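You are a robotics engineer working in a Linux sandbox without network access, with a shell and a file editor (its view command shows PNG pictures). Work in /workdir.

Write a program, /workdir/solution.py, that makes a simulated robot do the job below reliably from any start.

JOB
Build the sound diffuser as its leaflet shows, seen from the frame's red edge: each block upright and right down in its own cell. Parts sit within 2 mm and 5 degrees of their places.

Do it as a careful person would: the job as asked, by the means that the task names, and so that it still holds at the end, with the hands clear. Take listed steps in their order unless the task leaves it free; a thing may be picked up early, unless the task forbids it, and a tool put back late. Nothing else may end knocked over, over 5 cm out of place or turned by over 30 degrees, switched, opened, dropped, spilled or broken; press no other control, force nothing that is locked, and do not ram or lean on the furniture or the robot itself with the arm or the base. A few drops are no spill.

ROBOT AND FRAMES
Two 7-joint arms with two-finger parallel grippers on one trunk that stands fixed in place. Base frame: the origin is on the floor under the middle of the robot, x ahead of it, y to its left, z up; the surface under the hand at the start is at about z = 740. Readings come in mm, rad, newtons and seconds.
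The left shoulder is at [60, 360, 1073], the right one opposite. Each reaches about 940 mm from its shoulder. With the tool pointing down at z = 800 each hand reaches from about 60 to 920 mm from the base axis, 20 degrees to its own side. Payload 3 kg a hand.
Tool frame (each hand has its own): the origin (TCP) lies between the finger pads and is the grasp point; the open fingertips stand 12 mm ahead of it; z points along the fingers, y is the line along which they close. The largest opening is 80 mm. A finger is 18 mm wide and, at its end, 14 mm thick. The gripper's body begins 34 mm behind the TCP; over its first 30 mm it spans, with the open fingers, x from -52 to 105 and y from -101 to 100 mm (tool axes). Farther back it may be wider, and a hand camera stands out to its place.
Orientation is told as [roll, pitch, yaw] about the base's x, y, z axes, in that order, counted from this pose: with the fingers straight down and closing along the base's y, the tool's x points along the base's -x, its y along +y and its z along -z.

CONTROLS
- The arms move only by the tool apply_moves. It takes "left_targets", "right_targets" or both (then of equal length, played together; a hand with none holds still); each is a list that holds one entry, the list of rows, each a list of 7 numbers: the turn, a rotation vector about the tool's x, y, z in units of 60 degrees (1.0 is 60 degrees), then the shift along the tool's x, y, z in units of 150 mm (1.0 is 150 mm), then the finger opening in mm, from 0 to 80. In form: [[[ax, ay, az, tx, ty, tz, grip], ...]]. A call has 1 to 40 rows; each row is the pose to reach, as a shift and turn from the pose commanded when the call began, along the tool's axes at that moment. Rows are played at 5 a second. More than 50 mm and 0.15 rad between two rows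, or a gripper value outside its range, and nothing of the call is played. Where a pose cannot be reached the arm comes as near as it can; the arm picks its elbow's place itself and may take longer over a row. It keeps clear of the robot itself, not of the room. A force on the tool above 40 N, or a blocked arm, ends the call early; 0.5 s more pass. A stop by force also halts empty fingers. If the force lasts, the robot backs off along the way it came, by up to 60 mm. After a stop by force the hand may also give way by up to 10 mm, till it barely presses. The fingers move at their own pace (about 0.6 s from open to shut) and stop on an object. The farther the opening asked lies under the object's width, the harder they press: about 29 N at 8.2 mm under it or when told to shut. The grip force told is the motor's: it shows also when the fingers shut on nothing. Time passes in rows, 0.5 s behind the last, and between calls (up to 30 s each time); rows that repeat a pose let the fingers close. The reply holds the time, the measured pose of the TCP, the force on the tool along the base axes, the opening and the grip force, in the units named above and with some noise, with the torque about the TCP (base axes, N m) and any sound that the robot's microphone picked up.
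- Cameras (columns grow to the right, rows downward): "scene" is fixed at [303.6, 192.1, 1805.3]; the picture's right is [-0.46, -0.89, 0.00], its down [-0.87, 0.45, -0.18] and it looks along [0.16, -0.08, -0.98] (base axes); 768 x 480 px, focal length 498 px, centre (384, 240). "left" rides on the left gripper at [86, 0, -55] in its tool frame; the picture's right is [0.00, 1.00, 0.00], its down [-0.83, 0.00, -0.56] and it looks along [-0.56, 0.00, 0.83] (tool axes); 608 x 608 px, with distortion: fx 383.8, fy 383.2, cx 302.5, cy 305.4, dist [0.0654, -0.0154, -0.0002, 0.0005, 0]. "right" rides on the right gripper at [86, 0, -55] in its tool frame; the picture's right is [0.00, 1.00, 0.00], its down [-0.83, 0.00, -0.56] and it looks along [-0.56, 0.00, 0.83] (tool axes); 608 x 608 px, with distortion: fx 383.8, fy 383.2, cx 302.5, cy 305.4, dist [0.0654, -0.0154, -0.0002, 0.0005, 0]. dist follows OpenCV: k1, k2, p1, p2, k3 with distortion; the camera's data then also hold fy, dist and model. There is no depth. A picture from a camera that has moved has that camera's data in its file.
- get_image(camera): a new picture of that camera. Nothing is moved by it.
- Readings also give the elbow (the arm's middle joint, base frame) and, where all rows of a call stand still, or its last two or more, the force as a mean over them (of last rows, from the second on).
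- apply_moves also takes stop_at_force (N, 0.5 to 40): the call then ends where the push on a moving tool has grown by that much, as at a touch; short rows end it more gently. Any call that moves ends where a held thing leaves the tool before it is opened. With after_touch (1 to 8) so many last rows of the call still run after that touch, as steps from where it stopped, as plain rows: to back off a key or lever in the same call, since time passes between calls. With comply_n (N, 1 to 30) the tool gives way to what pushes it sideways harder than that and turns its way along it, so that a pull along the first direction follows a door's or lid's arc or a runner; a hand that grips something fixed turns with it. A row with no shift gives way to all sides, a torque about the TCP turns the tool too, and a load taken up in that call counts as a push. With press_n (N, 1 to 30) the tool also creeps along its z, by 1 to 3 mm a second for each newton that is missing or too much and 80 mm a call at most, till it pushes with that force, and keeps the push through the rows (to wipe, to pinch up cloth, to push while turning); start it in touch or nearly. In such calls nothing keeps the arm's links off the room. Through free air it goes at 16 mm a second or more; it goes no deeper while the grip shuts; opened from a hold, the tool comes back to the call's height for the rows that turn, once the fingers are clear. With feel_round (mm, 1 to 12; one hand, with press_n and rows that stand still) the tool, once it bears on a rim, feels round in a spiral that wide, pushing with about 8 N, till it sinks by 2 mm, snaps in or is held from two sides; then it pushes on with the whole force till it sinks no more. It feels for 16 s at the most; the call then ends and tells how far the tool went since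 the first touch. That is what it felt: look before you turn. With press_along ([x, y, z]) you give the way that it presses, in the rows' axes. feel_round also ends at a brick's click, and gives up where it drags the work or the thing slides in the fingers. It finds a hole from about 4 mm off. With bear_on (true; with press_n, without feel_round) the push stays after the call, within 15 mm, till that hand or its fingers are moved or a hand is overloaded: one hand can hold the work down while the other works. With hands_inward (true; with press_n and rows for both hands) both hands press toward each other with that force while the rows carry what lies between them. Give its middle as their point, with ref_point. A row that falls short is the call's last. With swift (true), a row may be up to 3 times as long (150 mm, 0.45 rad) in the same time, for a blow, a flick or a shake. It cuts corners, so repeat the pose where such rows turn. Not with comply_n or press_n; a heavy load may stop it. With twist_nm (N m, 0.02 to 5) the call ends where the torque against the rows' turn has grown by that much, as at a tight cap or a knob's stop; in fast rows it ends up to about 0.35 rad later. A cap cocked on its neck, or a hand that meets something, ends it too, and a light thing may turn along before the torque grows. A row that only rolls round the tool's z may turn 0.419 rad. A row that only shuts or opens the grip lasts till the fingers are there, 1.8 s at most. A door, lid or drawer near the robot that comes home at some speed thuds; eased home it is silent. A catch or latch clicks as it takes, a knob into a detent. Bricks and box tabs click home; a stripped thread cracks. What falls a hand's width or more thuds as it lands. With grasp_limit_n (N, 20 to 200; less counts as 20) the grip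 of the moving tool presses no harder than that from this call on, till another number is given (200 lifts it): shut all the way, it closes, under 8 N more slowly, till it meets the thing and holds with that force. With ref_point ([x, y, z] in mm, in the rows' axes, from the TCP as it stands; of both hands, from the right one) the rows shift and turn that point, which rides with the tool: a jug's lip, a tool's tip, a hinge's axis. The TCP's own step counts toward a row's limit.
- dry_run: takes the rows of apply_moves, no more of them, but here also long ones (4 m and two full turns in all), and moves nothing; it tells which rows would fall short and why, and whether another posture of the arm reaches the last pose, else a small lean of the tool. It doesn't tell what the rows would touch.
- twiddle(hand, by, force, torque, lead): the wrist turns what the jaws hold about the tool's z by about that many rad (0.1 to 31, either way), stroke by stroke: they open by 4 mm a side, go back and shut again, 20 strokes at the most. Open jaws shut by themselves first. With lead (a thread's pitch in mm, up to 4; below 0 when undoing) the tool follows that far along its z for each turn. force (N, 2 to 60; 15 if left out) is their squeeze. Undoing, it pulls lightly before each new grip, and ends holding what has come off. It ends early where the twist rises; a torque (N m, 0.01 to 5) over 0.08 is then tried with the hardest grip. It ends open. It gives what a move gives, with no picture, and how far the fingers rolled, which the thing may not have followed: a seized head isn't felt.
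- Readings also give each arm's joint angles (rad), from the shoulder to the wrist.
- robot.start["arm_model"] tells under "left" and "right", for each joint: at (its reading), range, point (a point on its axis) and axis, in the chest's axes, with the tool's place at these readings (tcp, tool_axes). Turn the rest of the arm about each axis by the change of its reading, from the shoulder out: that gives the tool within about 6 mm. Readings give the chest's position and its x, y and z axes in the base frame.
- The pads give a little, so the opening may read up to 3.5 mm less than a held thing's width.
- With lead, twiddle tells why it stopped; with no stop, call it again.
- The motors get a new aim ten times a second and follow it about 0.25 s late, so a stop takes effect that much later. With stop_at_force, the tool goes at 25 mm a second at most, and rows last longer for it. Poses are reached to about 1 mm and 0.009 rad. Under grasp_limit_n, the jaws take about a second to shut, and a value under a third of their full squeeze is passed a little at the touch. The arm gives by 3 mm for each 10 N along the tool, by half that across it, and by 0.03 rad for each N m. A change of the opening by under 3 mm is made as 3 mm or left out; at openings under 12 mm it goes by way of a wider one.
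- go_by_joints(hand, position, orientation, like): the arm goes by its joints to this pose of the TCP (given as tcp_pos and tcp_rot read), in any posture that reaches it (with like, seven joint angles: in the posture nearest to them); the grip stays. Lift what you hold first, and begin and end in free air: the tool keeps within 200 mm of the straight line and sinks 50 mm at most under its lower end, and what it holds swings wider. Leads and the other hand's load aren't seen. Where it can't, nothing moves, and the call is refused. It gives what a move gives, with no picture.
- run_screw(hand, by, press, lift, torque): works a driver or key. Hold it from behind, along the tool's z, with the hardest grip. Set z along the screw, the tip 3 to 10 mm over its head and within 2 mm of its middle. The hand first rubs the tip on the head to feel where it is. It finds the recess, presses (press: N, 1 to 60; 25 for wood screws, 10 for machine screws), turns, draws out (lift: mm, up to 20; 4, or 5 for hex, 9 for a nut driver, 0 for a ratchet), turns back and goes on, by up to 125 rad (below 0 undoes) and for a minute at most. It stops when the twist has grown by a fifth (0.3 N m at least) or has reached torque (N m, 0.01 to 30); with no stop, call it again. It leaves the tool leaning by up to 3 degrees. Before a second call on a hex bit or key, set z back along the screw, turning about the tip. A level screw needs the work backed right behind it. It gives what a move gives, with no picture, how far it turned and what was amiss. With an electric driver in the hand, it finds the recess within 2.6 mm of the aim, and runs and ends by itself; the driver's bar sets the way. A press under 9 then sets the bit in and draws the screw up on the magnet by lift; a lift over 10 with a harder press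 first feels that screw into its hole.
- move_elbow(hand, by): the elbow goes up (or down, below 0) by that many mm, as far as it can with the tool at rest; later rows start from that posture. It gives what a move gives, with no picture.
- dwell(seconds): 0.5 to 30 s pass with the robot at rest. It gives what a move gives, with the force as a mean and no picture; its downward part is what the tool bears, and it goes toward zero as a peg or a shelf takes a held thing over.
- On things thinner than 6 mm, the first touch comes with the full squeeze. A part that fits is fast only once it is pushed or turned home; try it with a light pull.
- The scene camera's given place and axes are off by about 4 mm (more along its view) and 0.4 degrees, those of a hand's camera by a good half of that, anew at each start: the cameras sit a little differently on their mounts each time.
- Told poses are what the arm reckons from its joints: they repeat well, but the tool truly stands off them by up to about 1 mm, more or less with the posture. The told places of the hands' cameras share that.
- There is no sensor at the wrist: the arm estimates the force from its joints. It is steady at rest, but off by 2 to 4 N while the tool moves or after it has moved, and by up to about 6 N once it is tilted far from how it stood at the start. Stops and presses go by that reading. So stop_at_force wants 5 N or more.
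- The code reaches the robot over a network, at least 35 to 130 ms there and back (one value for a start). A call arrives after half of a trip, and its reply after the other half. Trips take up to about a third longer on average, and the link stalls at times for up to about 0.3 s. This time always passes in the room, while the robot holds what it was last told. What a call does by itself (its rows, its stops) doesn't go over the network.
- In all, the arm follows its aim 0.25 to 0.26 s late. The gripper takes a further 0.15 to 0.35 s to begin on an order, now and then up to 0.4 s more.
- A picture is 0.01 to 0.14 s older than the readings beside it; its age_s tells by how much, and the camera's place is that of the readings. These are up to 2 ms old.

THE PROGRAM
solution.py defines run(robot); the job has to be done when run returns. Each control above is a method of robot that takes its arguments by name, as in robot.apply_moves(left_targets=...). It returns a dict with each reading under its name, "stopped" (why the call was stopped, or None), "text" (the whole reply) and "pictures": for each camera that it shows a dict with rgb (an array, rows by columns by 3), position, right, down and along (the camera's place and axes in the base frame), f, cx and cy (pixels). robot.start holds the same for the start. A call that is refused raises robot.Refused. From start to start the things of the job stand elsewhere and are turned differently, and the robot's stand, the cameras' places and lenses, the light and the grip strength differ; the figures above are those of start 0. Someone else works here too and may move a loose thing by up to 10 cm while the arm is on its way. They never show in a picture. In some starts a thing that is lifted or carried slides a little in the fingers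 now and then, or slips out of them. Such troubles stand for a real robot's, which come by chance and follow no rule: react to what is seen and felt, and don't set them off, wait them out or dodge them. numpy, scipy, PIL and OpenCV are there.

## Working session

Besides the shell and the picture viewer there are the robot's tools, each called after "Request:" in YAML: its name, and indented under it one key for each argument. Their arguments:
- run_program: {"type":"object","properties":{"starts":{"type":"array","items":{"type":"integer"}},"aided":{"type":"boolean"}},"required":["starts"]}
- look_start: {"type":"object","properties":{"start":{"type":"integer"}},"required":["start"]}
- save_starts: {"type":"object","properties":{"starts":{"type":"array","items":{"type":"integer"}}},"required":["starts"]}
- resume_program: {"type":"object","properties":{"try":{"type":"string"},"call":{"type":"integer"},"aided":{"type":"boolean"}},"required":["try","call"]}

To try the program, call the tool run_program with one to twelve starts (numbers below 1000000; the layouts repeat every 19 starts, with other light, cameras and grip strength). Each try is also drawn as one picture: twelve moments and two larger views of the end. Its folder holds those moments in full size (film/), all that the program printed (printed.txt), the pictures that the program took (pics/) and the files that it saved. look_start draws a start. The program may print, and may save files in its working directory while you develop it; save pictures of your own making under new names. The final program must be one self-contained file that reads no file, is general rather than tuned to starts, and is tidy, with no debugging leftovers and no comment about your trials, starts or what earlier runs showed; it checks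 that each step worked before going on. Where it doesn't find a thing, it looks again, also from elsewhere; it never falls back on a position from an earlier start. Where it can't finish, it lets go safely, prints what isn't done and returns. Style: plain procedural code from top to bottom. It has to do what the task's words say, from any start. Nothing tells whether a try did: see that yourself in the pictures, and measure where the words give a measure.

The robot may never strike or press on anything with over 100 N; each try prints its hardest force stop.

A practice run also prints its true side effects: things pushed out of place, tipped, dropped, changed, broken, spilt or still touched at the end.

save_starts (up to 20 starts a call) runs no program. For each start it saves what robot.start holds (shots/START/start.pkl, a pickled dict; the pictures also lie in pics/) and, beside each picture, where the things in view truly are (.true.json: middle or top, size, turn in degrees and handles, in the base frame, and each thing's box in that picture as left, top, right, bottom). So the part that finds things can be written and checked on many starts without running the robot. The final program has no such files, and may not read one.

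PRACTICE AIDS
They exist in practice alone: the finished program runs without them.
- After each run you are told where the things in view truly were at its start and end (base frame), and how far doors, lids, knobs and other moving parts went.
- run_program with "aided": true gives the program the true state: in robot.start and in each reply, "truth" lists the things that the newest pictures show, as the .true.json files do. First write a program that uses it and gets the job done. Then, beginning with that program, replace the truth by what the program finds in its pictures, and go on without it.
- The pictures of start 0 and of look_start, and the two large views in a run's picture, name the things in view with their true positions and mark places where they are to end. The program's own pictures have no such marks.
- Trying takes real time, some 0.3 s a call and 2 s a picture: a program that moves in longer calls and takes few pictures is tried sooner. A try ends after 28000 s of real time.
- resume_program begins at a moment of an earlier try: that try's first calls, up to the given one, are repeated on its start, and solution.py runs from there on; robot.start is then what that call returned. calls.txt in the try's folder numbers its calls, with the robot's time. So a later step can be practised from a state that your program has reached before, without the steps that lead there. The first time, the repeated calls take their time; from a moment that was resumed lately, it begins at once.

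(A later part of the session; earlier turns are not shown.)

```bash
cd /workdir && cat src/a_base.py
```

```text
"""Builds the sound diffuser: reads the leaflet's plan and sets each block into its cell.

Lengths are in mm. A pose is a 4 x 4 matrix in the base frame. A block's own z is its long axis.
The frame's own x points away from its red edge, and its origin is the middle of its top.
"""
import itertools

import cv2
import numpy as np
from scipy.ndimage import uniform_filter
from scipy.spatial.transform import Rotation

# The parts. The colours stand in the order of the leaflet's steps.
HEIGHT = {"white": 36.0, "orange": 64.0, "blue": 92.0, "brown": 120.0}
SIDE, BEVEL = 38.0, 2.0
ROWS, COLUMNS = 3, 6
PITCH, DIVIDER, RIM, CELL_DEPTH = 42.25, 3.0, 10.0, 13.0
FRAME_HALF = np.array([ROWS, COLUMNS]) * PITCH / 2 - DIVIDER / 2 + RIM
CELLS = list(itertools.product(range(ROWS), range(COLUMNS)))
TABLE_Z, MAT_THICKNESS, FRAME_HEIGHT = 740.0, 10.0, 22.0

# The robot.
HANDS = {"right": -1, "left": 1}
TOOL_DOWN = np.diag([-1.0, 1.0, -1.0])
WRIST_BACK, WRIST_OFFSET, FULL_STRETCH = 207.0, 88.0, 700.0
OPEN, AJAR, SHUT = 80.0, 48.0, 0.0
PLUMB = 23.0  # the tool's pitch, in degrees, for a view straight down past the fingers

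# The way of working.
TOUCH = 8.0  # the force, in N, at which a careful move stops
CARRY_GAP = 22.0  # kept free around the hand and its load on the way
SURE = 0.7  # the share of fitting edges from which a block counts as found
SEARCH_OFFSETS = [(0, 0), (0, 0), (-1.1, 0), (1.1, 0), (0, 1.1), (0, -1.1),  # tried in turn over a cell
                  (-1.4, 1.4), (-1.4, -1.4), (1.4, 1.4), (1.4, -1.4), (-2.3, 0), (2.3, 0)]

UP = np.array([0.0, 0.0, 1.0])
QUARTER_TURNS = Rotation.create_group("O").as_matrix()


# ---------------------------------------------------------------- geometry

def pose(position=(0, 0, 0), rotation=np.eye(3)):
    matrix = np.eye(4)
    matrix[:3, :3], matrix[:3, 3] = rotation, position
    return matrix


def turn(axes, degrees):
    return Rotation.from_euler(axes, degrees, degrees=True).as_matrix()


def nudge(step):
    """The pose for a shift step[:3] and a rotation vector step[3:]."""
    return pose(step[:3], cv2.Rodrigues(np.array(step[3:], float))[0])


def shifted(matrix, offset):
    return pose(matrix[:3, 3] + offset, matrix[:3, :3])


def apply(matrix, points):
    return np.asarray(points) @ matrix[:3, :3].T + matrix[:3, 3]


def unit(vectors):
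    return vectors / (np.linalg.norm(vectors, axis=-1, keepdims=True) + 1e-12)


def angle_between(first, second):
    return np.degrees(Rotation.from_matrix(first[:3, :3].T @ second[:3, :3]).magnitude())


def heading(vectors):
    return np.degrees(np.arctan2(vectors[..., 1], vectors[..., 0]))


def distance(first, second):
    return np.linalg.norm(first[..., :3, 3] - second[..., :3, 3], axis=-1)


def lowest(box):
    return box[0][2, 3] - np.abs(box[0][2, :3]) @ box[1]


def highest(box):
    return box[0][2, 3] + np.abs(box[0][2, :3]) @ box[1]


def box_between(matrix, low, high):
    """A box, as its pose and half size, from two corners in the axes of matrix."""
    return matrix @ pose(np.add(low, high) / 2), np.abs(np.subtract(high, low)) / 2


def gaps_to(boxes, others):
    """For each of the others, its least gap to the boxes, taken along separating axes; below 0 they overlap."""
    if not others:
        return np.zeros(0)
    (poses, halves), (other_poses, other_halves) = (map(np.array, zip(*group)) for group in (boxes, others))
    relative = np.linalg.inv(poses)[:, None] @ other_poses
    theirs = relative[..., :3, :3].swapaxes(-1, -2)
    own = np.broadcast_to(np.eye(3), theirs.shape)
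    crossed = np.cross(own[..., None, :], theirs[..., None, :, :]).reshape(len(boxes), -1, 9, 3)
    axes = unit(np.concatenate([own, theirs, crossed + 1e-6], -2))
    gaps = (np.abs(axes @ relative[..., :3, 3:]) - np.abs(axes) @ halves[:, None, :, None]
            - np.abs(axes @ relative[..., :3, :3]) @ other_halves[:, :, None])
    return gaps.max(-2).min(0)[:, 0]


def clearance(boxes, others):
    return gaps_to(boxes, others).min(initial=np.inf)


def cell_middle(cell):
    return np.array([(cell[0] - (ROWS - 1) / 2) * PITCH, (cell[1] - (COLUMNS - 1) / 2) * PITCH, 0.0])


def solve(residuals, x, robust_count, scale):
    """One Gauss-Newton step from x; the first robust_count residuals count less where they lie far out."""
    error = residuals(x)
    jacobian = np.stack([(residuals(x + 1e-4 * e) - error) / 1e-4 for e in np.eye(len(x))], 1)
    weight, step = np.ones(len(error)), np.zeros(len(x))
    for widening in (4, 2, 1, 1, 1):
        left = (error + jacobian @ step)[:robust_count]
        weight[:robust_count] = 1 / (1 + (left / (widening * scale)) ** 2)
        step = -np.linalg.solve(jacobian.T @ (jacobian * weight[:, None]), jacobian.T @ (weight * error))
    return x + step


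# ---------------------------------------------------------------- moving

def tool_pose(job, hand):
    """The tool's pose as read, corrected so that both arms have the frame at the same place."""
    reading = job["reading"]
    rotation = Rotation.from_euler("xyz", reading[hand + "_tcp_rot"]).as_matrix() @ TOOL_DOWN
    return job["correction"][hand] @ pose(reading[hand + "_tcp_pos"], rotation)


def stretch(job, hand, tools):
    """How far the wrist has to be from the shoulder for these poses of the tool."""
    axis = tools[..., :3, 2]
    reach = tools[..., :3, 3] - WRIST_BACK * axis - job["shoulder"][hand]
    return np.hypot(np.linalg.norm(np.cross(reach, axis), axis=-1) - WRIST_OFFSET, (reach * axis).sum(-1))


def yaw_of(tools):
    return (heading(tools[..., :3, 1]) + 90) % 360 - 180


def finger_boxes(tool, opening):
    """Each finger as three boxes that grow thicker from its tip to its root."""
    return [box_between(tool, (-x, side * (opening / 2 + inner), back), (x, side * (opening / 2 + outer), front))
            for side in (-1, 1)
            for x, inner, outer, back, front in ((9, 0, 14, -8, 12), (10, 0, 19, -14, -8), (10.5, 3, 27, -46, -14))]


def body_boxes(tool):
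    """The gripper's body, the camera, the flange, and the wrist with its housings on whichever side they may be."""
    parts = (((-52, -101, -110), (52, 101, -34)), ((52, -30, -110), (110, 30, -34)),
             ((-60, -60, -150), (60, 60, -110)), ((-120, -120, -260), (120, 120, -150)))
    return [box_between(tool, low, high) for low, high in parts]


def way_up(tool):
    """The steepest direction in which the fingers slide along the faces of what is between them."""
    return unit(UP - tool[2, 1] * tool[:3, 1])


def hand_and_load(tool, opening, load):
    """All boxes that move with the tool; those of the load are given in the tool's axes."""
    return finger_boxes(tool, opening) + body_boxes(tool) + [(tool @ box, half) for box, half in load]


def raised(tool, load, level):
    """The tool's pose, lifted till nothing of the hand and its load is under the level."""
    bottom, direction = min(map(lowest, hand_and_load(tool, OPEN, load))), UP if load else way_up(tool)
    return shifted(tool, direction * max(level - bottom, 0) / max(direction[2], 0.5))


def free_level(job):
    """A level above all blocks, wherever they may stand."""
    return max([TABLE_Z + MAT_THICKNESS + max(HEIGHT.values())]
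               + list(map(highest, other_boxes(job, job["held"])))) + CARRY_GAP


def route(job, start, goal, load):
    """Waypoints that rise from start and end above goal. The empty hand goes high, a load only as high as it must."""
    top = free_level(job)
    for level in [*np.arange(TABLE_Z + MAT_THICKNESS + CARRY_GAP + 5, top, 10.0), top] if load else [top]:
        first, last = raised(start, load, level), raised(goal, load, level)
        middle = pose((first[:3, 3] + last[:3, 3]) / 2, turn("z", (yaw_of(last) - yaw_of(first)) / 2) @ first[:3, :3])
        way = [first, raised(middle, load, level), last]
        if level == top or all(clearance(hand_and_load(tool, AJAR, load),
                                         other_boxes(job, job["held"]) + job["ground"]) > CARRY_GAP
                               for tool in [first] + steps_through(first, way[1:], 25.0)):
            return way


def row_for(relative, grip):
    return [*map(float, Rotation.from_matrix(relative[:3, :3]).as_rotvec() / (np.pi / 3)),
            *map(float, relative[:3, 3] / 150), float(grip)]


def steps_through(start, goals, step):
    """Poses that lead from start through the goals along straight lines, in steps that a row can take."""
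    steps = []
    for last, goal in zip([start] + goals, goals):
        shift = goal[:3, 3] - last[:3, 3]
        swing = Rotation.from_matrix(goal[:3, :3] @ last[:3, :3].T).as_rotvec()
        count = int(np.ceil(max(np.linalg.norm(shift) / step, np.linalg.norm(swing) / 0.13) - 1e-3))
        steps += [pose(last[:3, 3] + k / count * shift,
                       Rotation.from_rotvec(k / count * swing).as_matrix() @ last[:3, :3])
                  for k in range(1, count + 1)]
    return steps + goals[-1:]


def move(job, hand, goals, step=40.0, **options):
    """Moves the tool through the goals. Tells whether it arrived without a stop."""
    steps = steps_through(job["aim"][hand], goals, step)
    for first in range(0, len(steps), 40):
        part = steps[first:first + 40]
        rows = [row_for(np.linalg.inv(job["aim"][hand]) @ goal, job["grip"][hand]) for goal in part]
        job["reading"] = job["robot"].apply_moves(**{hand + "_targets": [rows]}, **options)
        stopped = job["reading"]["stopped"]
        if not stopped and distance(tool_pose(job, hand), part[-1]) > 3:
            log(job, "settling", hand, tool_pose(job, hand)[:3, 3] - part[-1][:3, 3])  #DBG
            job["reading"] = job["robot"].dwell(seconds=0.8)
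        tool = tool_pose(job, hand)
        miss = max(distance(tool, part[-1]), 3 * angle_between(tool, part[-1]))
        job["aim"][hand] = tool if stopped or miss > 4 else part[-1]
        if stopped or miss > 4: log(job, "move ended", hand, (stopped or "")[:75], tool[:3, 3] - part[-1][:3, 3], angle_between(tool, part[-1]))  #DBG
        if stopped or miss > 8:
            return False
    return True


def set_grip(job, hand, opening):
    job["grip"][hand] = opening
    job["reading"] = job["robot"].apply_moves(**{hand + "_targets": [[row_for(np.eye(4), opening)]]})


def lift_elbow(job, hand):
    """Brings the elbow back up if it has drifted to a side, where it might meet the room."""
    tool, shoulder = job["aim"][hand], job["shoulder"][hand]
    sideways = unit(np.cross(UP, apply(tool, [0, 0, -WRIST_BACK]) - shoulder))
    if abs((job["reading"][hand + "_elbow"] - shoulder) @ sideways) > 90:
        before = job["reading"][hand + "_elbow"]  #DBG
        job["reading"] = job["robot"].move_elbow(hand=hand, by=300)
        log(job, "  elbow", hand, before, job["reading"][hand + "_elbow"], job["reading"]["stopped"], tool_pose(job, hand)[:3, 3] - tool[:3, 3])  #DBG


def rest_pose(hand):
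    return pose([330, HANDS[hand] * 580, 1090], TOOL_DOWN)


def unwind(job, hand):
    """Takes an empty hand whose arm is at the end of a joint to its resting place, in the posture that it began with."""
    robot = job["robot"]
    move(job, hand, [raised(job["aim"][hand], [], free_level(job) + 60)])
    try:
        job["reading"] = robot.go_by_joints(hand=hand, position=rest_pose(hand)[:3, 3].tolist(), orientation=[0, 0, 0],
                                            like=robot.start[hand + "_joint angles"])
    except robot.Refused as refusal:
        print(f"The {hand} arm couldn't be unwound: {refusal}")
    job["aim"][hand] = tool_pose(job, hand)
    log(job, "  UNWOUND", hand, job["aim"][hand][:3, 3], job["reading"]["stopped"])  #DBG


def park(job, hand):
    if distance(job["aim"][hand], rest_pose(hand)) > 30:
        if not move(job, hand, route(job, job["aim"][hand], rest_pose(hand), [])):
            unwind(job, hand)
        lift_elbow(job, hand)


def make_room_for(job, hand):
    for other in HANDS:
        if other != hand:
            park(job, other)


def travel(job, hand, goal, load):
    """Takes the hand and its load over the blocks to above the goal. Tells whether it arrived."""
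    make_room_for(job, hand)
    if move(job, hand, route(job, job["aim"][hand], goal, load), 20.0 if load else 40.0):
        return True
    if load:
        return False
    unwind(job, hand)
    return move(job, hand, route(job, job["aim"][hand], goal, load))


# ---------------------------------------------------------------- pictures

def camera_pose(picture):
    return pose(picture["position"], np.c_[picture["right"], picture["down"], picture["along"]])


def make_view(picture, tool, mount, opening, cast):
    rgb = cv2.GaussianBlur(picture["rgb"].astype(np.float32), (0, 0), 0.7)
    return {"tool": tool, "camera": tool @ mount, "opening": opening,
            "rgb": rgb, "log": np.log(rgb + 12) - np.float32(cast), "level": cv2.GaussianBlur(rgb, (0, 0), 4) + 12,
            "focal": np.array([picture["f"], picture.get("fy", picture["f"])]),
            "centre": np.array([picture["cx"], picture["cy"]]),
            "distortion": np.array(picture.get("dist", np.zeros(5)), float)}


def take_view(job, hand):
    picture = job["robot"].get_image(camera=hand)["pictures"][hand]
    keep_picture(job, hand, picture)  #DBG
    return make_view(picture, tool_pose(job, hand), job["mount"][hand], job["reading"][hand + "_grip_width"],
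                     job["cast"][hand])


def outlook(job, hand, target, away, pitch, yaw):
    """The tool's pose for a view of the target from that far away. At the pitch PLUMB the view is from straight above."""
    rotation = turn("yz", [pitch, yaw]) @ TOOL_DOWN
    return pose(target - rotation @ (job["mount"][hand][:3, 3] + away * turn("y", -PLUMB) @ UP), rotation)


def look_at(job, hand, *aspect):
    """Takes a view from an outlook, with the hand drawn in to the arm's reach."""
    tool = outlook(job, hand, *aspect)
    while stretch(job, hand, tool) > FULL_STRETCH - 20:
        tool = shifted(tool, 10 * unit(job["shoulder"][hand] - tool[:3, 3]))
    job["hand"], job["grip"][hand] = hand, OPEN
    travel(job, hand, tool, [])
    lift_elbow(job, hand)
    return take_view(job, hand)


def project(view, points, camera=None):
    camera = view["camera"] if camera is None else camera
    local = (points - camera[:3, 3]) @ camera[:3, :3]
    depth = np.maximum(local[..., 2], 1.0)
    x, y = np.clip(local[..., 0] / depth, -1.5, 1.5), np.clip(local[..., 1] / depth, -1.5, 1.5)
    k1, k2, p1, p2, k3 = view["distortion"]
    r2 = x * x + y * y
    gain = 1 + r2 * (k1 + r2 * (k2 + r2 * k3))
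    return view["centre"] + view["focal"] * np.stack([x * gain + 2 * p1 * x * y + p2 * (r2 + 2 * x * x),
                                                      y * gain + 2 * p2 * x * y + p1 * (r2 + 2 * y * y)], -1)


def sample(image, pixels):
    """The image's values at an array of (column, row) places; zero outside."""
    flat = np.asarray(pixels, np.float32).reshape(-1, 2)
    padded = np.pad(flat, ((0, 1024 - len(flat) % 1024), (0, 0))).reshape(-1, 1024, 2)
    values = cv2.remap(image, padded, None, cv2.INTER_LINEAR)
    return values.reshape(-1, *image.shape[2:])[:len(flat)].reshape(pixels.shape[:-1] + image.shape[2:])


def plane_grid(low, high, z, step):
    x, y = np.meshgrid(np.arange(low[0], high[0], step), np.arange(low[1], high[1], step), indexing="ij")
    return np.stack([x, y, np.full_like(x, z)], -1)


def rays_through(view, pixels):
    """The points at depth 1, in the camera's axes, that these pixels show."""
    flat = cv2.undistortPoints(((pixels - view["centre"]) / view["focal"]).reshape(-1, 1, 2), np.eye(3),
                               view["distortion"])[:, 0]
    return np.c_[flat, np.ones(len(flat))].reshape(*pixels.shape[:-1], 3)


def entries(view, points, boxes, margin):
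    """For the boxes and then the fingers, at what share of the way to each point the line of sight enters them."""
    shares = []
    for box, half in [*boxes, *((box, half + 2.5) for box, half in finger_boxes(view["tool"], view["opening"]))]:
        inverse = np.linalg.inv(box)
        eye = apply(inverse, view["camera"][:3, 3])
        ray = np.moveaxis(apply(inverse, points) - eye + 1e-9, -1, 0)
        ends = [((-size - start) / along, (size - start) / along)
                for size, start, along in zip(half + margin, eye, ray)]
        enter, leave = np.max([np.minimum(*pair) for pair in ends], 0), np.min([np.maximum(*pair) for pair in ends], 0)
        shares.append(np.where((enter < leave) & (leave > 0), enter, 1e6))
    return np.array(shares)


def hidden(view, points, boxes):
    """Which points lie outside the picture, or behind the fingers or one of the boxes."""
    pixels = project(view, points)
    is_outside = ((pixels < 4) | (pixels > np.array(view["rgb"].shape[1::-1]) - 5)).any(-1)
    return is_outside | (entries(view, points, boxes, 1.5) < 1).any(0)


def find_edges(view, points, along, reach, outward=None):
    """Looks across each model edge for the picture's edge: its pixel, its normal and its strength.

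    With outward given, only edges that grow darker that way count.
    """
    pixels = project(view, points)
    tangent = unit(project(view, points + along) - pixels)
    normal = tangent[:, ::-1] * [-1, 1]
    if outward is not None:
        normal *= np.sign(((project(view, points + outward) - pixels) * normal).sum(1))[:, None]
    offsets = np.arange(-reach - 1, reach + 1.1, 0.5)
    line = pixels[:, None] + offsets[None, :, None] * normal[:, None]
    profile = sum(sample(view["rgb"], line + k * tangent[:, None]) for k in (-3, -1.5, 0, 1.5, 3)) / 5
    slope = (profile[:, :-4] - profile[:, 4:]) / (sample(view["level"], line[:, 2:-2]) + 1)
    contrast = np.sqrt((slope ** 2).mean(-1)) if outward is None else slope[..., 0]
    before, middle, after = contrast[:, :-2], contrast[:, 1:-1], contrast[:, 2:]
    peaks = np.where((middle >= before) & (middle > after), middle, 0)
    nearness = 1 / (1 + (offsets[3:-3] / reach) ** 2)
    best = np.arange(len(points)), (np.minimum(peaks, 0.1 + 0.3 * peaks) * nearness).argmax(1)
    vertex = 0.25 * (before[best] - after[best]) / np.minimum(before[best] - 2 * middle[best] + after[best], -1e-6)
    return pixels + (offsets[3:-3][best[1]] + np.clip(vertex, -0.5, 0.5))[:, None] * normal, normal, peaks[best]


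def fit_edges(views, start, match, spread, reaches):
    """Fits a thing's pose to the edges that match(view, pose, reach) finds, looking less far each time.

    spread tells how far it may shift and turn along its own axes; several views may be a pixel or two off
    against each other. Gives the pose and the share of edges that fit.
    """
    spread = np.r_[spread, [0.5 if len(views) > 1 else 0.001] * (2 * len(views))]
    x = np.zeros(len(spread))

    def offset_views(x):
        return [{**view, "centre": view["centre"] + offset} for view, offset in zip(views, x[6:].reshape(-1, 2))]

    def residuals(x):
        placed = start @ nudge(x[:6])
        return np.concatenate([((project(view, apply(placed, own)) - pixels) * normals).sum(1)
                               for view, (own, pixels, normals, _) in zip(offset_views(x), matches)] + [x / spread])

    for reach in reaches:
        matches = [match(view, start @ nudge(x[:6]), reach) for view in offset_views(x)]
        count = sum(len(found[0]) for found in matches)
        x = solve(residuals, x, count, max(0.4, reach / 5))
    tolerance = 0.45 + 110 / min([distance(view["camera"], start) for view in views] + [400])
    share = (np.abs(residuals(x)[:count]) < tolerance).sum() / max(sum(found[3] for found in matches), 20)
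    return start @ nudge(x[:6]), share
```

```bash
cd /workdir && cat src/b_frame.py src/c_blocks.py src/d_leaflet.py
```

```text
# ---------------------------------------------------------------- the frame

def frame_box(frame):
    return box_between(frame, (*-FRAME_HALF, -FRAME_HEIGHT), (*FRAME_HALF, 0))


def spot_frame(view):
    """The frame's rough pose from one picture, by matching its lattice seen from above; or None."""
    step = 1.5
    under = view["camera"][:2, 3]
    grid = plane_grid(under - [300, 480], under + [480, 480], TABLE_Z + MAT_THICKNESS + FRAME_HEIGHT, step)
    top = sample(view["log"][..., 0].copy(), project(view, grid))
    ridges = np.clip(top - cv2.GaussianBlur(top, (0, 0), 2.0), -0.15, 0.15)
    patch = plane_grid((-165, -165), (165.1, 165.1), 0.0, step)
    best = (0, None, None)
    for yaw in range(-90, 90, 2):
        local = np.abs(patch @ turn("z", yaw))[..., :2]
        from_divider = np.abs((local - [0.5 * PITCH * (ROWS % 2), 0.5 * PITCH * (COLUMNS % 2)] + PITCH / 2) % PITCH
                              - PITCH / 2)
        wood = ((from_divider < DIVIDER / 2 + 0.3) | (local > FRAME_HALF - RIM)).any(-1) & (local < FRAME_HALF).all(-1)
        wood = cv2.GaussianBlur(wood.astype(np.float32), (0, 0), 0.7)
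        template = wood - cv2.GaussianBlur(wood, (0, 0), 2.0)
        match = cv2.filter2D(ridges, -1, template / np.abs(template).sum(), borderType=cv2.BORDER_CONSTANT)
        if match.max() > best[0]:
            best = (match.max(), grid[np.unravel_index(match.argmax(), match.shape)], yaw)
    strength, middle, yaw = best
    if strength < 0.03:
        return None
    frames = [pose(middle, turn("z", yaw + flip)) for flip in (0, 180)]
    strip = np.array([[RIM / 2 - FRAME_HALF[0], y, 0] for y in range(-40, 41, 4)])
    colours = [sample(view["log"], project(view, apply(frame, strip))) for frame in frames]
    redness = [np.median(colour[:, 0] - colour[:, 1]) for colour in colours]
    return frames[int(np.argmax(redness))] if max(redness) > 0.5 and max(redness) > min(redness) + 0.15 else None


def frame_edges():
    """Points on the edges of the frame's top, with the edges' directions and their darker sides."""
    edges = []
    for outward in np.array([[1.0, 0, 0], [-1, 0, 0], [0, 1, 0], [0, -1, 0]]):
        along = np.cross(UP, outward)
        half = np.r_[FRAME_HALF, 0]
        edges += [(outward * half + share * along * half, along, outward) for share in np.linspace(-0.95, 0.95, 24)]
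        edges += [(cell_middle(cell) + (outward + share * along) * (PITCH - DIVIDER) / 2, along, -outward)
                  for cell in CELLS for share in (-0.55, 0, 0.55)]
    return [np.array(column) for column in zip(*edges)]


def match_frame(view, frame, boxes, reach):
    """The frame's edges that the view shows: own points, pixels, normals; and how many were looked for."""
    own, along, outward = frame_edges()
    points, rotation = apply(frame, own), frame[:3, :3]
    pixels, normals, strength = find_edges(view, points, along @ rotation.T, reach, outward @ rotation.T)
    in_sight = ~hidden(view, points, boxes)
    keep = in_sight & (strength > 0.08)
    return own[keep], pixels[keep], normals[keep], in_sight.sum()


def fit_frame(view, frame, boxes):
    """The frame's pose as this view has it, and the share of edges that fit."""
    return fit_edges([view], frame, lambda view, placed, reach: match_frame(view, placed, boxes, reach),
                     [1, 1, 0.3, 0.001, 0.001, 0.003], (5, 3, 2))


def calibrate(views, frame, mount):
    """Fits the frame's pose and the camera's mount to several views. Also gives the share of edges that fit."""
    spread = np.r_[[50, 50, 3, 0.002, 0.002, 1], [3] * 3, [0.007] * 3, ([0.3] * 3 + [0.001] * 3) * len(views)]
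    x = np.zeros(len(spread))

    def camera(x, k):
        return views[k]["tool"] @ nudge(x[12 + 6 * k:18 + 6 * k]) @ mount @ nudge(x[6:12])

    def residuals(x):
        placed = frame @ nudge(x[:6])
        return np.concatenate([((project(views[k], apply(placed, own), camera(x, k)) - pixels) * normals).sum(1)
                               for k, (own, pixels, normals, _) in enumerate(matches)] + [x / spread])

    for reach in (10, 7, 4, 2.5, 2):
        matches = [match_frame({**view, "camera": camera(x, k)}, frame @ nudge(x[:6]), [], reach)
                   for k, view in enumerate(views)]
        count = sum(len(match[0]) for match in matches)
        x = solve(residuals, x, count, max(0.4, reach / 5))
    share = (np.abs(residuals(x)[:count]) < 1).sum() / max(sum(match[3] for match in matches), 1)
    return frame @ nudge(x[:6]), mount @ nudge(x[6:12]), share


def colour_cast(views, frame):
    """The camera's colour cast as log gains, taken from the bare wood of the frame's rim."""
    rim = np.array([[x, y * (FRAME_HALF[1] - RIM / 2), 0] for x in range(-60, 61, 4) for y in (-1, 1)]
                   + [[FRAME_HALF[0] - RIM / 2, y, 0] for y in range(-120, 121, 4)])
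    points = apply(frame, rim)
    wood = np.concatenate([sample(view["log"], project(view, points))[~hidden(view, points, [])] for view in views])
    wood = wood[wood[:, 1] >= np.median(wood[:, 1])]
    return np.median(wood - wood[:, 1:2], 0) - [0.24, 0, -0.48]


# ---------------------------------------------------------------- finding blocks

def half_size(colour):
    return np.array([SIDE, SIDE, HEIGHT[colour]]) / 2


def box_of(block):
    return block["pose"], half_size(block["colour"])


def lean(matrix):
    """The angle between a block's long axis and the vertical."""
    return np.degrees(np.arccos(min(abs(matrix[2, 2]), 1.0)))


def colour_shares(log_rgb):
    """How much each pixel looks like each block colour, from 0 to 1, in the order of HEIGHT."""
    def ramp(value, zero, one):
        return np.clip((value - zero) / (one - zero), 0, 1)

    red, blue = log_rgb[..., 0] - log_rgb[..., 1], log_rgb[..., 2] - log_rgb[..., 1]
    ruddy, warm, light = red + blue / 2, red - blue, log_rgb.max(-1)
    reddish = ramp(ruddy, 0.07, 0.14) * ramp(ruddy, 0.55, 0.42)
    neutral = ramp(ruddy, -0.18, -0.1) * ramp(ruddy, 0.16, 0.1)
    shares = [neutral * ramp(warm, 0.75, 0.6) * ramp(blue, -0.03, -0.1) * ramp(light, 3.5, 3.9),
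              reddish * ramp(warm, 0.9, 1.1),
              ramp(blue - red, -0.2, -0.07) * ramp(blue, -0.2, -0.1) * ramp(red, -0.55, -0.4),
              reddish * ramp(warm, 1.25, 1.1) * ramp(warm, 0.4, 0.5) * ramp(light, 5.45, 5.25)]
    return np.stack(shares, -1).astype(np.float32)


def colour_map(view):
    if "colours" not in view:
        view["colours"] = colour_shares(cv2.GaussianBlur(view["log"], (0, 0), 1.0))
    return view["colours"]


def box_edges(box, half, eye, spacing=5.0):
    """Points on those rounded edges of a box that face the eye, in the box's own frame.

    Gives the points, their directions, and which of them lie on the outline.
    """
    eye = apply(np.linalg.inv(box), eye)
    points, along, outline = [], [], []
    for axis, first, second in itertools.product(range(3), (-1, 1), (-1, 1)):
        direction, normal_a, normal_b = np.roll(np.eye(3), -axis, 0) * [[1], [first], [second]]
        faces = int(eye @ normal_a > half @ abs(normal_a)) + int(eye @ normal_b > half @ abs(normal_b))
        if faces:
            core = (normal_a + normal_b) * (half - BEVEL)
            bulge = unit(normal_a + normal_b if faces == 2 else np.cross(direction, eye - core))
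            steps = np.linspace(4 - half[axis], half[axis] - 4, int(2 * half[axis] / spacing))
            points += list(core + BEVEL * bulge * np.sign(bulge @ core) + steps[:, None] * direction)
            along += [direction] * len(steps)
            outline += [faces == 1] * len(steps)
    return np.array(points).reshape(-1, 3), np.array(along).reshape(-1, 3), np.array(outline, bool)


def match_box(view, box, half, others, reach):
    """The box's edges that the view shows: own points, pixels, weighted normals; and how many were looked for."""
    own, along, outline = box_edges(box, half, view["camera"][:3, 3])
    in_sight = ~hidden(view, apply(box, own), others)
    own, along, outline = own[in_sight], along[in_sight], outline[in_sight]
    pixels, normals, strength = find_edges(view, apply(box, own), along @ box[:3, :3].T, reach)
    keep = strength > 0.05
    weights = np.where(outline, 1.0, 0.5) * np.minimum(strength / 0.15, 1)
    return own[keep], pixels[keep], (normals * weights[:, None])[keep], len(own)


def fit_box(views, box, half, others, spread, reaches=(6, 4, 2.5, 2)):
    """The box's pose as the views have it, and the share of edges that fit. The other boxes may hide it in part."""
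    views = [view for view in views if not hidden(view, apply(box, body_points(half, 0)), others).all()]
    return fit_edges(views, box, lambda view, placed, reach: match_box(view, placed, half, others, reach),
                     spread, reaches)


def short_axis(view, box, half, others):
    """Which axis of a near cube is its short one, from the sides of its top face in a view from straight above."""
    own, pixels, normals, _ = match_box(view, box, half, others, 7)
    vertical = np.abs(box[2, :3]).argmax()
    on_top = own[:, vertical] * np.sign(box[2, vertical]) > half[vertical] - 3
    sides = 2 * half
    for axis, sign in itertools.product(set(range(3)) - {vertical}, (-1, 1)):
        edge = on_top & (sign * own[:, axis] > half[axis] - 3)
        if edge.any():
            model, wider = (project(view, apply(box, own[edge] + step * sign * np.eye(3)[axis])) for step in (0, 1))
            sides[axis] += np.median(((pixels[edge] - model) * normals[edge]).sum(1) / ((wider - model) * normals[edge]).sum(1))
    sides[vertical] = np.delete(sides, vertical).max() - 1
    return sides.argmin()


def slopes(view):
    """How much the picture changes to the right and downward, in parts of its level."""
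    return [cv2.Sobel(view["rgb"], -1, *order) / view["level"] for order in ((1, 0), (0, 1))]


def edge_maps(view, colour):
    """How strong the edges at this colour are, for six directions in the picture."""
    across, down = slopes(view)
    at_colour = cv2.dilate(colour_map(view)[..., list(HEIGHT).index(colour)], np.ones((5, 5), np.uint8))
    maps = []
    for angle in np.radians(np.arange(0, 180, 30), dtype=np.float32):
        strength = (np.linalg.norm(down * np.cos(angle) - across * np.sin(angle), axis=-1)
                    - np.linalg.norm(across * np.cos(angle) + down * np.sin(angle), axis=-1))
        maps.append(cv2.GaussianBlur(np.clip(strength, 0, 0.5) * at_colour, (0, 0), 2.0) - 0.08)
    return np.array(maps)


def snap_to_edges(views, block, others):
    """A few poses near the block's, shifted and turned to where the nearest views show most edges of its colour."""
    box, half = box_of(block)
    angles = np.linspace(-0.7, 0.7, 9)
    tilts = angles if is_near_cube(block) else angles / 2
    turns = box[:3, :3] @ Rotation.from_rotvec(list(itertools.product(tilts, tilts, angles))).as_matrix()
    shifts = np.array(list(itertools.product(range(-12, 13, 3), repeat=3)))
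    edges = [np.roll(np.eye(3), -axis, 0) * [[1], [first], [second]] for axis in range(3) for first in (-1, 1)
             for second in (-1, 1)]
    own = np.array([[(share * along + a + b) * (half - 0.5), along, a, b] for along, a, b in edges
                    for share in (-0.7, -0.25, 0.25, 0.7)])
    offsets, along, *normals = np.einsum("rij,pkj->kpri", turns, own)
    points, scores = box[:3, 3] + offsets, np.zeros((len(turns), len(shifts)), np.float32)
    views = [view for view in views if not hidden(view, box[None, :3, 3], [])[0]]
    for view in sorted(views, key=lambda view: distance(view["camera"], box))[:6]:
        maps, pixels = edge_maps(view, block["colour"]), project(view, points)
        is_seen = (((view["camera"][:3, 3] - points) * normals).sum(-1) > 0).any(0) & ~hidden(view, points, others)
        directions = np.round(heading(project(view, points + along) - pixels) / 30) % 6
        places = (directions * maps[0].size + np.round(pixels) @ [1, maps.shape[2]]).astype(int)
        steps = (np.round(project(view, box[:3, 3] + shifts) - project(view, box[:3, 3])) @ [1,
                                                                                             maps.shape[2]]).astype(int)
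        for place, seen in zip(places, is_seen):
            scores[seen] += maps.take(place[seen, None] + steps, mode="clip")
    poses = []
    for _ in range(3):
        k, n = np.unravel_index(scores.argmax(), scores.shape)
        poses.append(pose(box[:3, 3] + shifts[n], turns[k]))
        scores[np.ix_(np.abs(turns - turns[k]).max((1, 2)) < 0.25, np.abs(shifts - shifts[n]).max(1) < 7)] = -np.inf
    return poses


def body_points(half, inset):
    """Points along a box's edges and on its faces, drawn in by inset."""
    steps = [np.linspace(-1, 1, count) for count in (3, 3, max(3, int(half[2] / 9)))]
    grid = np.array(list(itertools.product(*steps)))
    return grid[np.abs(grid).max(1) > 0.99] * (half - inset)


def colour_share(views, block, others):
    """The share of the block's visible body that shows its colour, or None if too little of it is in sight."""
    points = apply(block["pose"], body_points(half_size(block["colour"]), 4))
    channel = list(HEIGHT).index(block["colour"])
    seen = np.concatenate([sample(colour_map(view), project(view, points))[~hidden(view, points, others), channel]
                           for view in views])
    return seen.mean() if len(seen) >= 10 else None


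def colour_hull(views, corner, size, known, leaflet):
    """For each 4 mm cube of a space, how well the views agree that an unknown block of each colour fills it.

    A last channel tells how well they agree that an edge runs through it.
    """
    grid = np.float32(apply(corner, 4.0 * np.moveaxis(np.indices(np.int32(size) // 4), 0, -1)))
    total, count = np.zeros((2, *grid.shape[:3], 5), np.float32)
    colours = [block["colour"] for block in known] + ["white"] + [None] * 6
    own_colours = np.float32([[own == colour for colour in HEIGHT] for own in colours])
    for view in views:
        camera, shares = view["camera"].astype(np.float32), colour_map(view)[::2, ::2]
        rays = rays_through(view, 2.0 * np.indices(shares.shape[:2])[::-1].transpose(1, 2, 0))
        depths = entries(view, apply(camera, rays), [*map(box_of, known), leaflet], 3.0)
        explained = shares * own_colours[depths.argmin(0)] * (depths.min(0) < 1e6)[..., None]
        against = 1 - np.minimum((shares - explained).sum(-1, keepdims=True), 1) - explained
        slope = np.linalg.norm(cv2.GaussianBlur(np.dstack(slopes(view)), (0, 0), 2.0)[::2, ::2], axis=-1)
        edges = np.clip(2.5 * slope - 1, -0.5, 0.5)
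        votes = np.dstack([shares - explained - 1.5 * against, edges])
        weights = np.dstack([(0.3 + 0.7 * np.maximum(shares, against)) * (1 - explained), np.ones_like(edges)])
        pixels = project(view, grid, camera) / 2
        in_front = (grid - camera[:3, 3]) @ camera[:3, 2] < sample(cv2.erode(np.float32(depths.min(0)), None), pixels)
        total += sample(votes, pixels) * in_front[..., None]
        count += sample(weights, pixels) * in_front[..., None]
    return total / np.maximum(count, 2.0)


def hull_guesses(hull, colour, rotations, height):
    """The poses, counted from the hull's corner, in which a block of this colour fills it best; best first."""
    field, edges = (np.pad(hull[..., channel], 20, constant_values=-0.3)
                    for channel in (list(HEIGHT).index(colour), -1))
    cubes, half = np.argwhere(field > 0.3), half_size(colour)
    if height is None:
        lump = (uniform_filter(field, 7) - 0.7 * uniform_filter(np.maximum(field, 0), 17)
                + uniform_filter(edges, 11) - uniform_filter(edges, 5))
        cubes = cubes[np.argsort(-lump[tuple(cubes.T)])[:4000]]
    else:
        cubes = cubes[cubes[:, 2] == round(height / 4) + 20]
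    strides, surface = np.array(field.strides) // field.itemsize, body_points(half, 0)
    rim = surface[np.isclose(np.abs(surface), half).sum(1) > 1]
    terms = ((field, body_points(half, 3)), (-0.5 * np.maximum(field, 0), body_points(half, -7)),
             (edges, rim), (-0.5 * edges, body_points(half, 12)))
    scores = np.array([sum(values.take((cubes @ strides)[:, None] + np.round(points @ rotation.T / 4).astype(int) @ strides).mean(1)
                           for values, points in terms) for rotation in rotations])
    while scores.max(initial=0) > 0.1:
        k, n = np.unravel_index(scores.argmax(), scores.shape)
        yield pose((cubes[n] - 20) * 4.0, rotations[k])
        scores[:, np.linalg.norm(cubes - cubes[n], axis=1) < 5] = 0


# ---------------------------------------------------------------- the leaflet

def plan_in_outline(view, corners):
    """Reads the plan inside four corners, the first two at the ends of the red edge. Gives it, or None."""
    own = FRAME_HALF * [[-1, 1], [-1, -1], [1, -1], [1, 1]]
    corner_rays = rays_through(view, corners)
    homography = cv2.getPerspectiveTransform(np.float32(own), np.float32(corner_rays[:, :2]))

    def colours(points):
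        rays = np.c_[points[:, :2], np.ones(len(points))] @ homography.T
        return sample(view["log"], project(view, 100 * rays / rays[:, 2:], np.eye(4)))

    strip = colours(np.array([[RIM / 2 - FRAME_HALF[0], y] for y in range(-35, 36, 5)]))
    patch = plane_grid((-11, -11), (12, 12), 0.0, 5.5).reshape(-1, 3)
    shares = np.array([colour_shares(colours(cell_middle(cell) + patch)).mean(0) for cell in CELLS])
    ranked = np.sort(shares, 1)
    if np.median(strip[:, 0] - strip[:, 1]) < 0.45 or (ranked[:, -1] - ranked[:, -2]).min() < 0.3:
        return None
    plan = {cell: list(HEIGHT)[k] for cell, k in zip(CELLS, shares.argmax(1))}
    rays = unit(corner_rays @ view["camera"][:3, :3].T)
    return (plan, view["camera"][:3, 3], rays) if set(plan.values()) == set(HEIGHT) else None


def plan_in_view(view):
    """Finds the leaflet's plan as a coloured or dark quadrangle on paper. Gives its colours, the eye and the corners' rays."""
    smooth = cv2.GaussianBlur(view["log"], (0, 0), 0.7)
    warm = smooth[..., 0] - smooth[..., 2]
    dark = cv2.morphologyEx(smooth[..., 2], cv2.MORPH_BLACKHAT, np.ones((121, 121), np.uint8))
    for ink, opening in itertools.product((warm > 0.55, warm > 0.45, warm > 0.65, dark > 0.35, dark > 0.5,
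                                           dark > 0.7), (1, 3)):
        ink = cv2.morphologyEx(np.uint8(ink), cv2.MORPH_OPEN, np.ones((opening, opening), np.uint8))
        for contour in cv2.findContours(ink, cv2.RETR_LIST, cv2.CHAIN_APPROX_SIMPLE)[0]:
            if cv2.contourArea(contour) < 2500:
                continue
            hull = cv2.convexHull(contour, clockwise=True)
            corners = cv2.approxPolyDP(hull, 0.02 * cv2.arcLength(hull, True), True).reshape(-1, 2).astype(np.float32)
            if len(corners) == 4 and cv2.contourArea(contour) > 0.9 * cv2.contourArea(hull):
                for first in range(4):
                    reading = plan_in_outline(view, np.roll(corners, first, 0))
                    if reading:
                        return reading
    return None


def leaflet_box(first, second):
    """A wide slab behind the leaflet's face, from the plan's corners in two views."""
    corners = []
    for ray_a, ray_b in zip(first[2], second[2]):
        lengths = np.linalg.lstsq(np.c_[ray_a, -ray_b], second[1] - first[1], rcond=None)[0]
        corners.append(first[1] + lengths[0] * ray_a)
    across = unit((corners[0] + corners[3] - corners[1] - corners[2]) * [1, 1, 0])
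    normal = unit(np.cross(corners[2] + corners[3] - corners[0] - corners[1], across))
    face = pose(np.mean(corners, 0), np.c_[np.cross(across, normal), across, normal])
    return face @ pose([100, 0, -40]), np.array([180.0, 450.0, 46.0])
```

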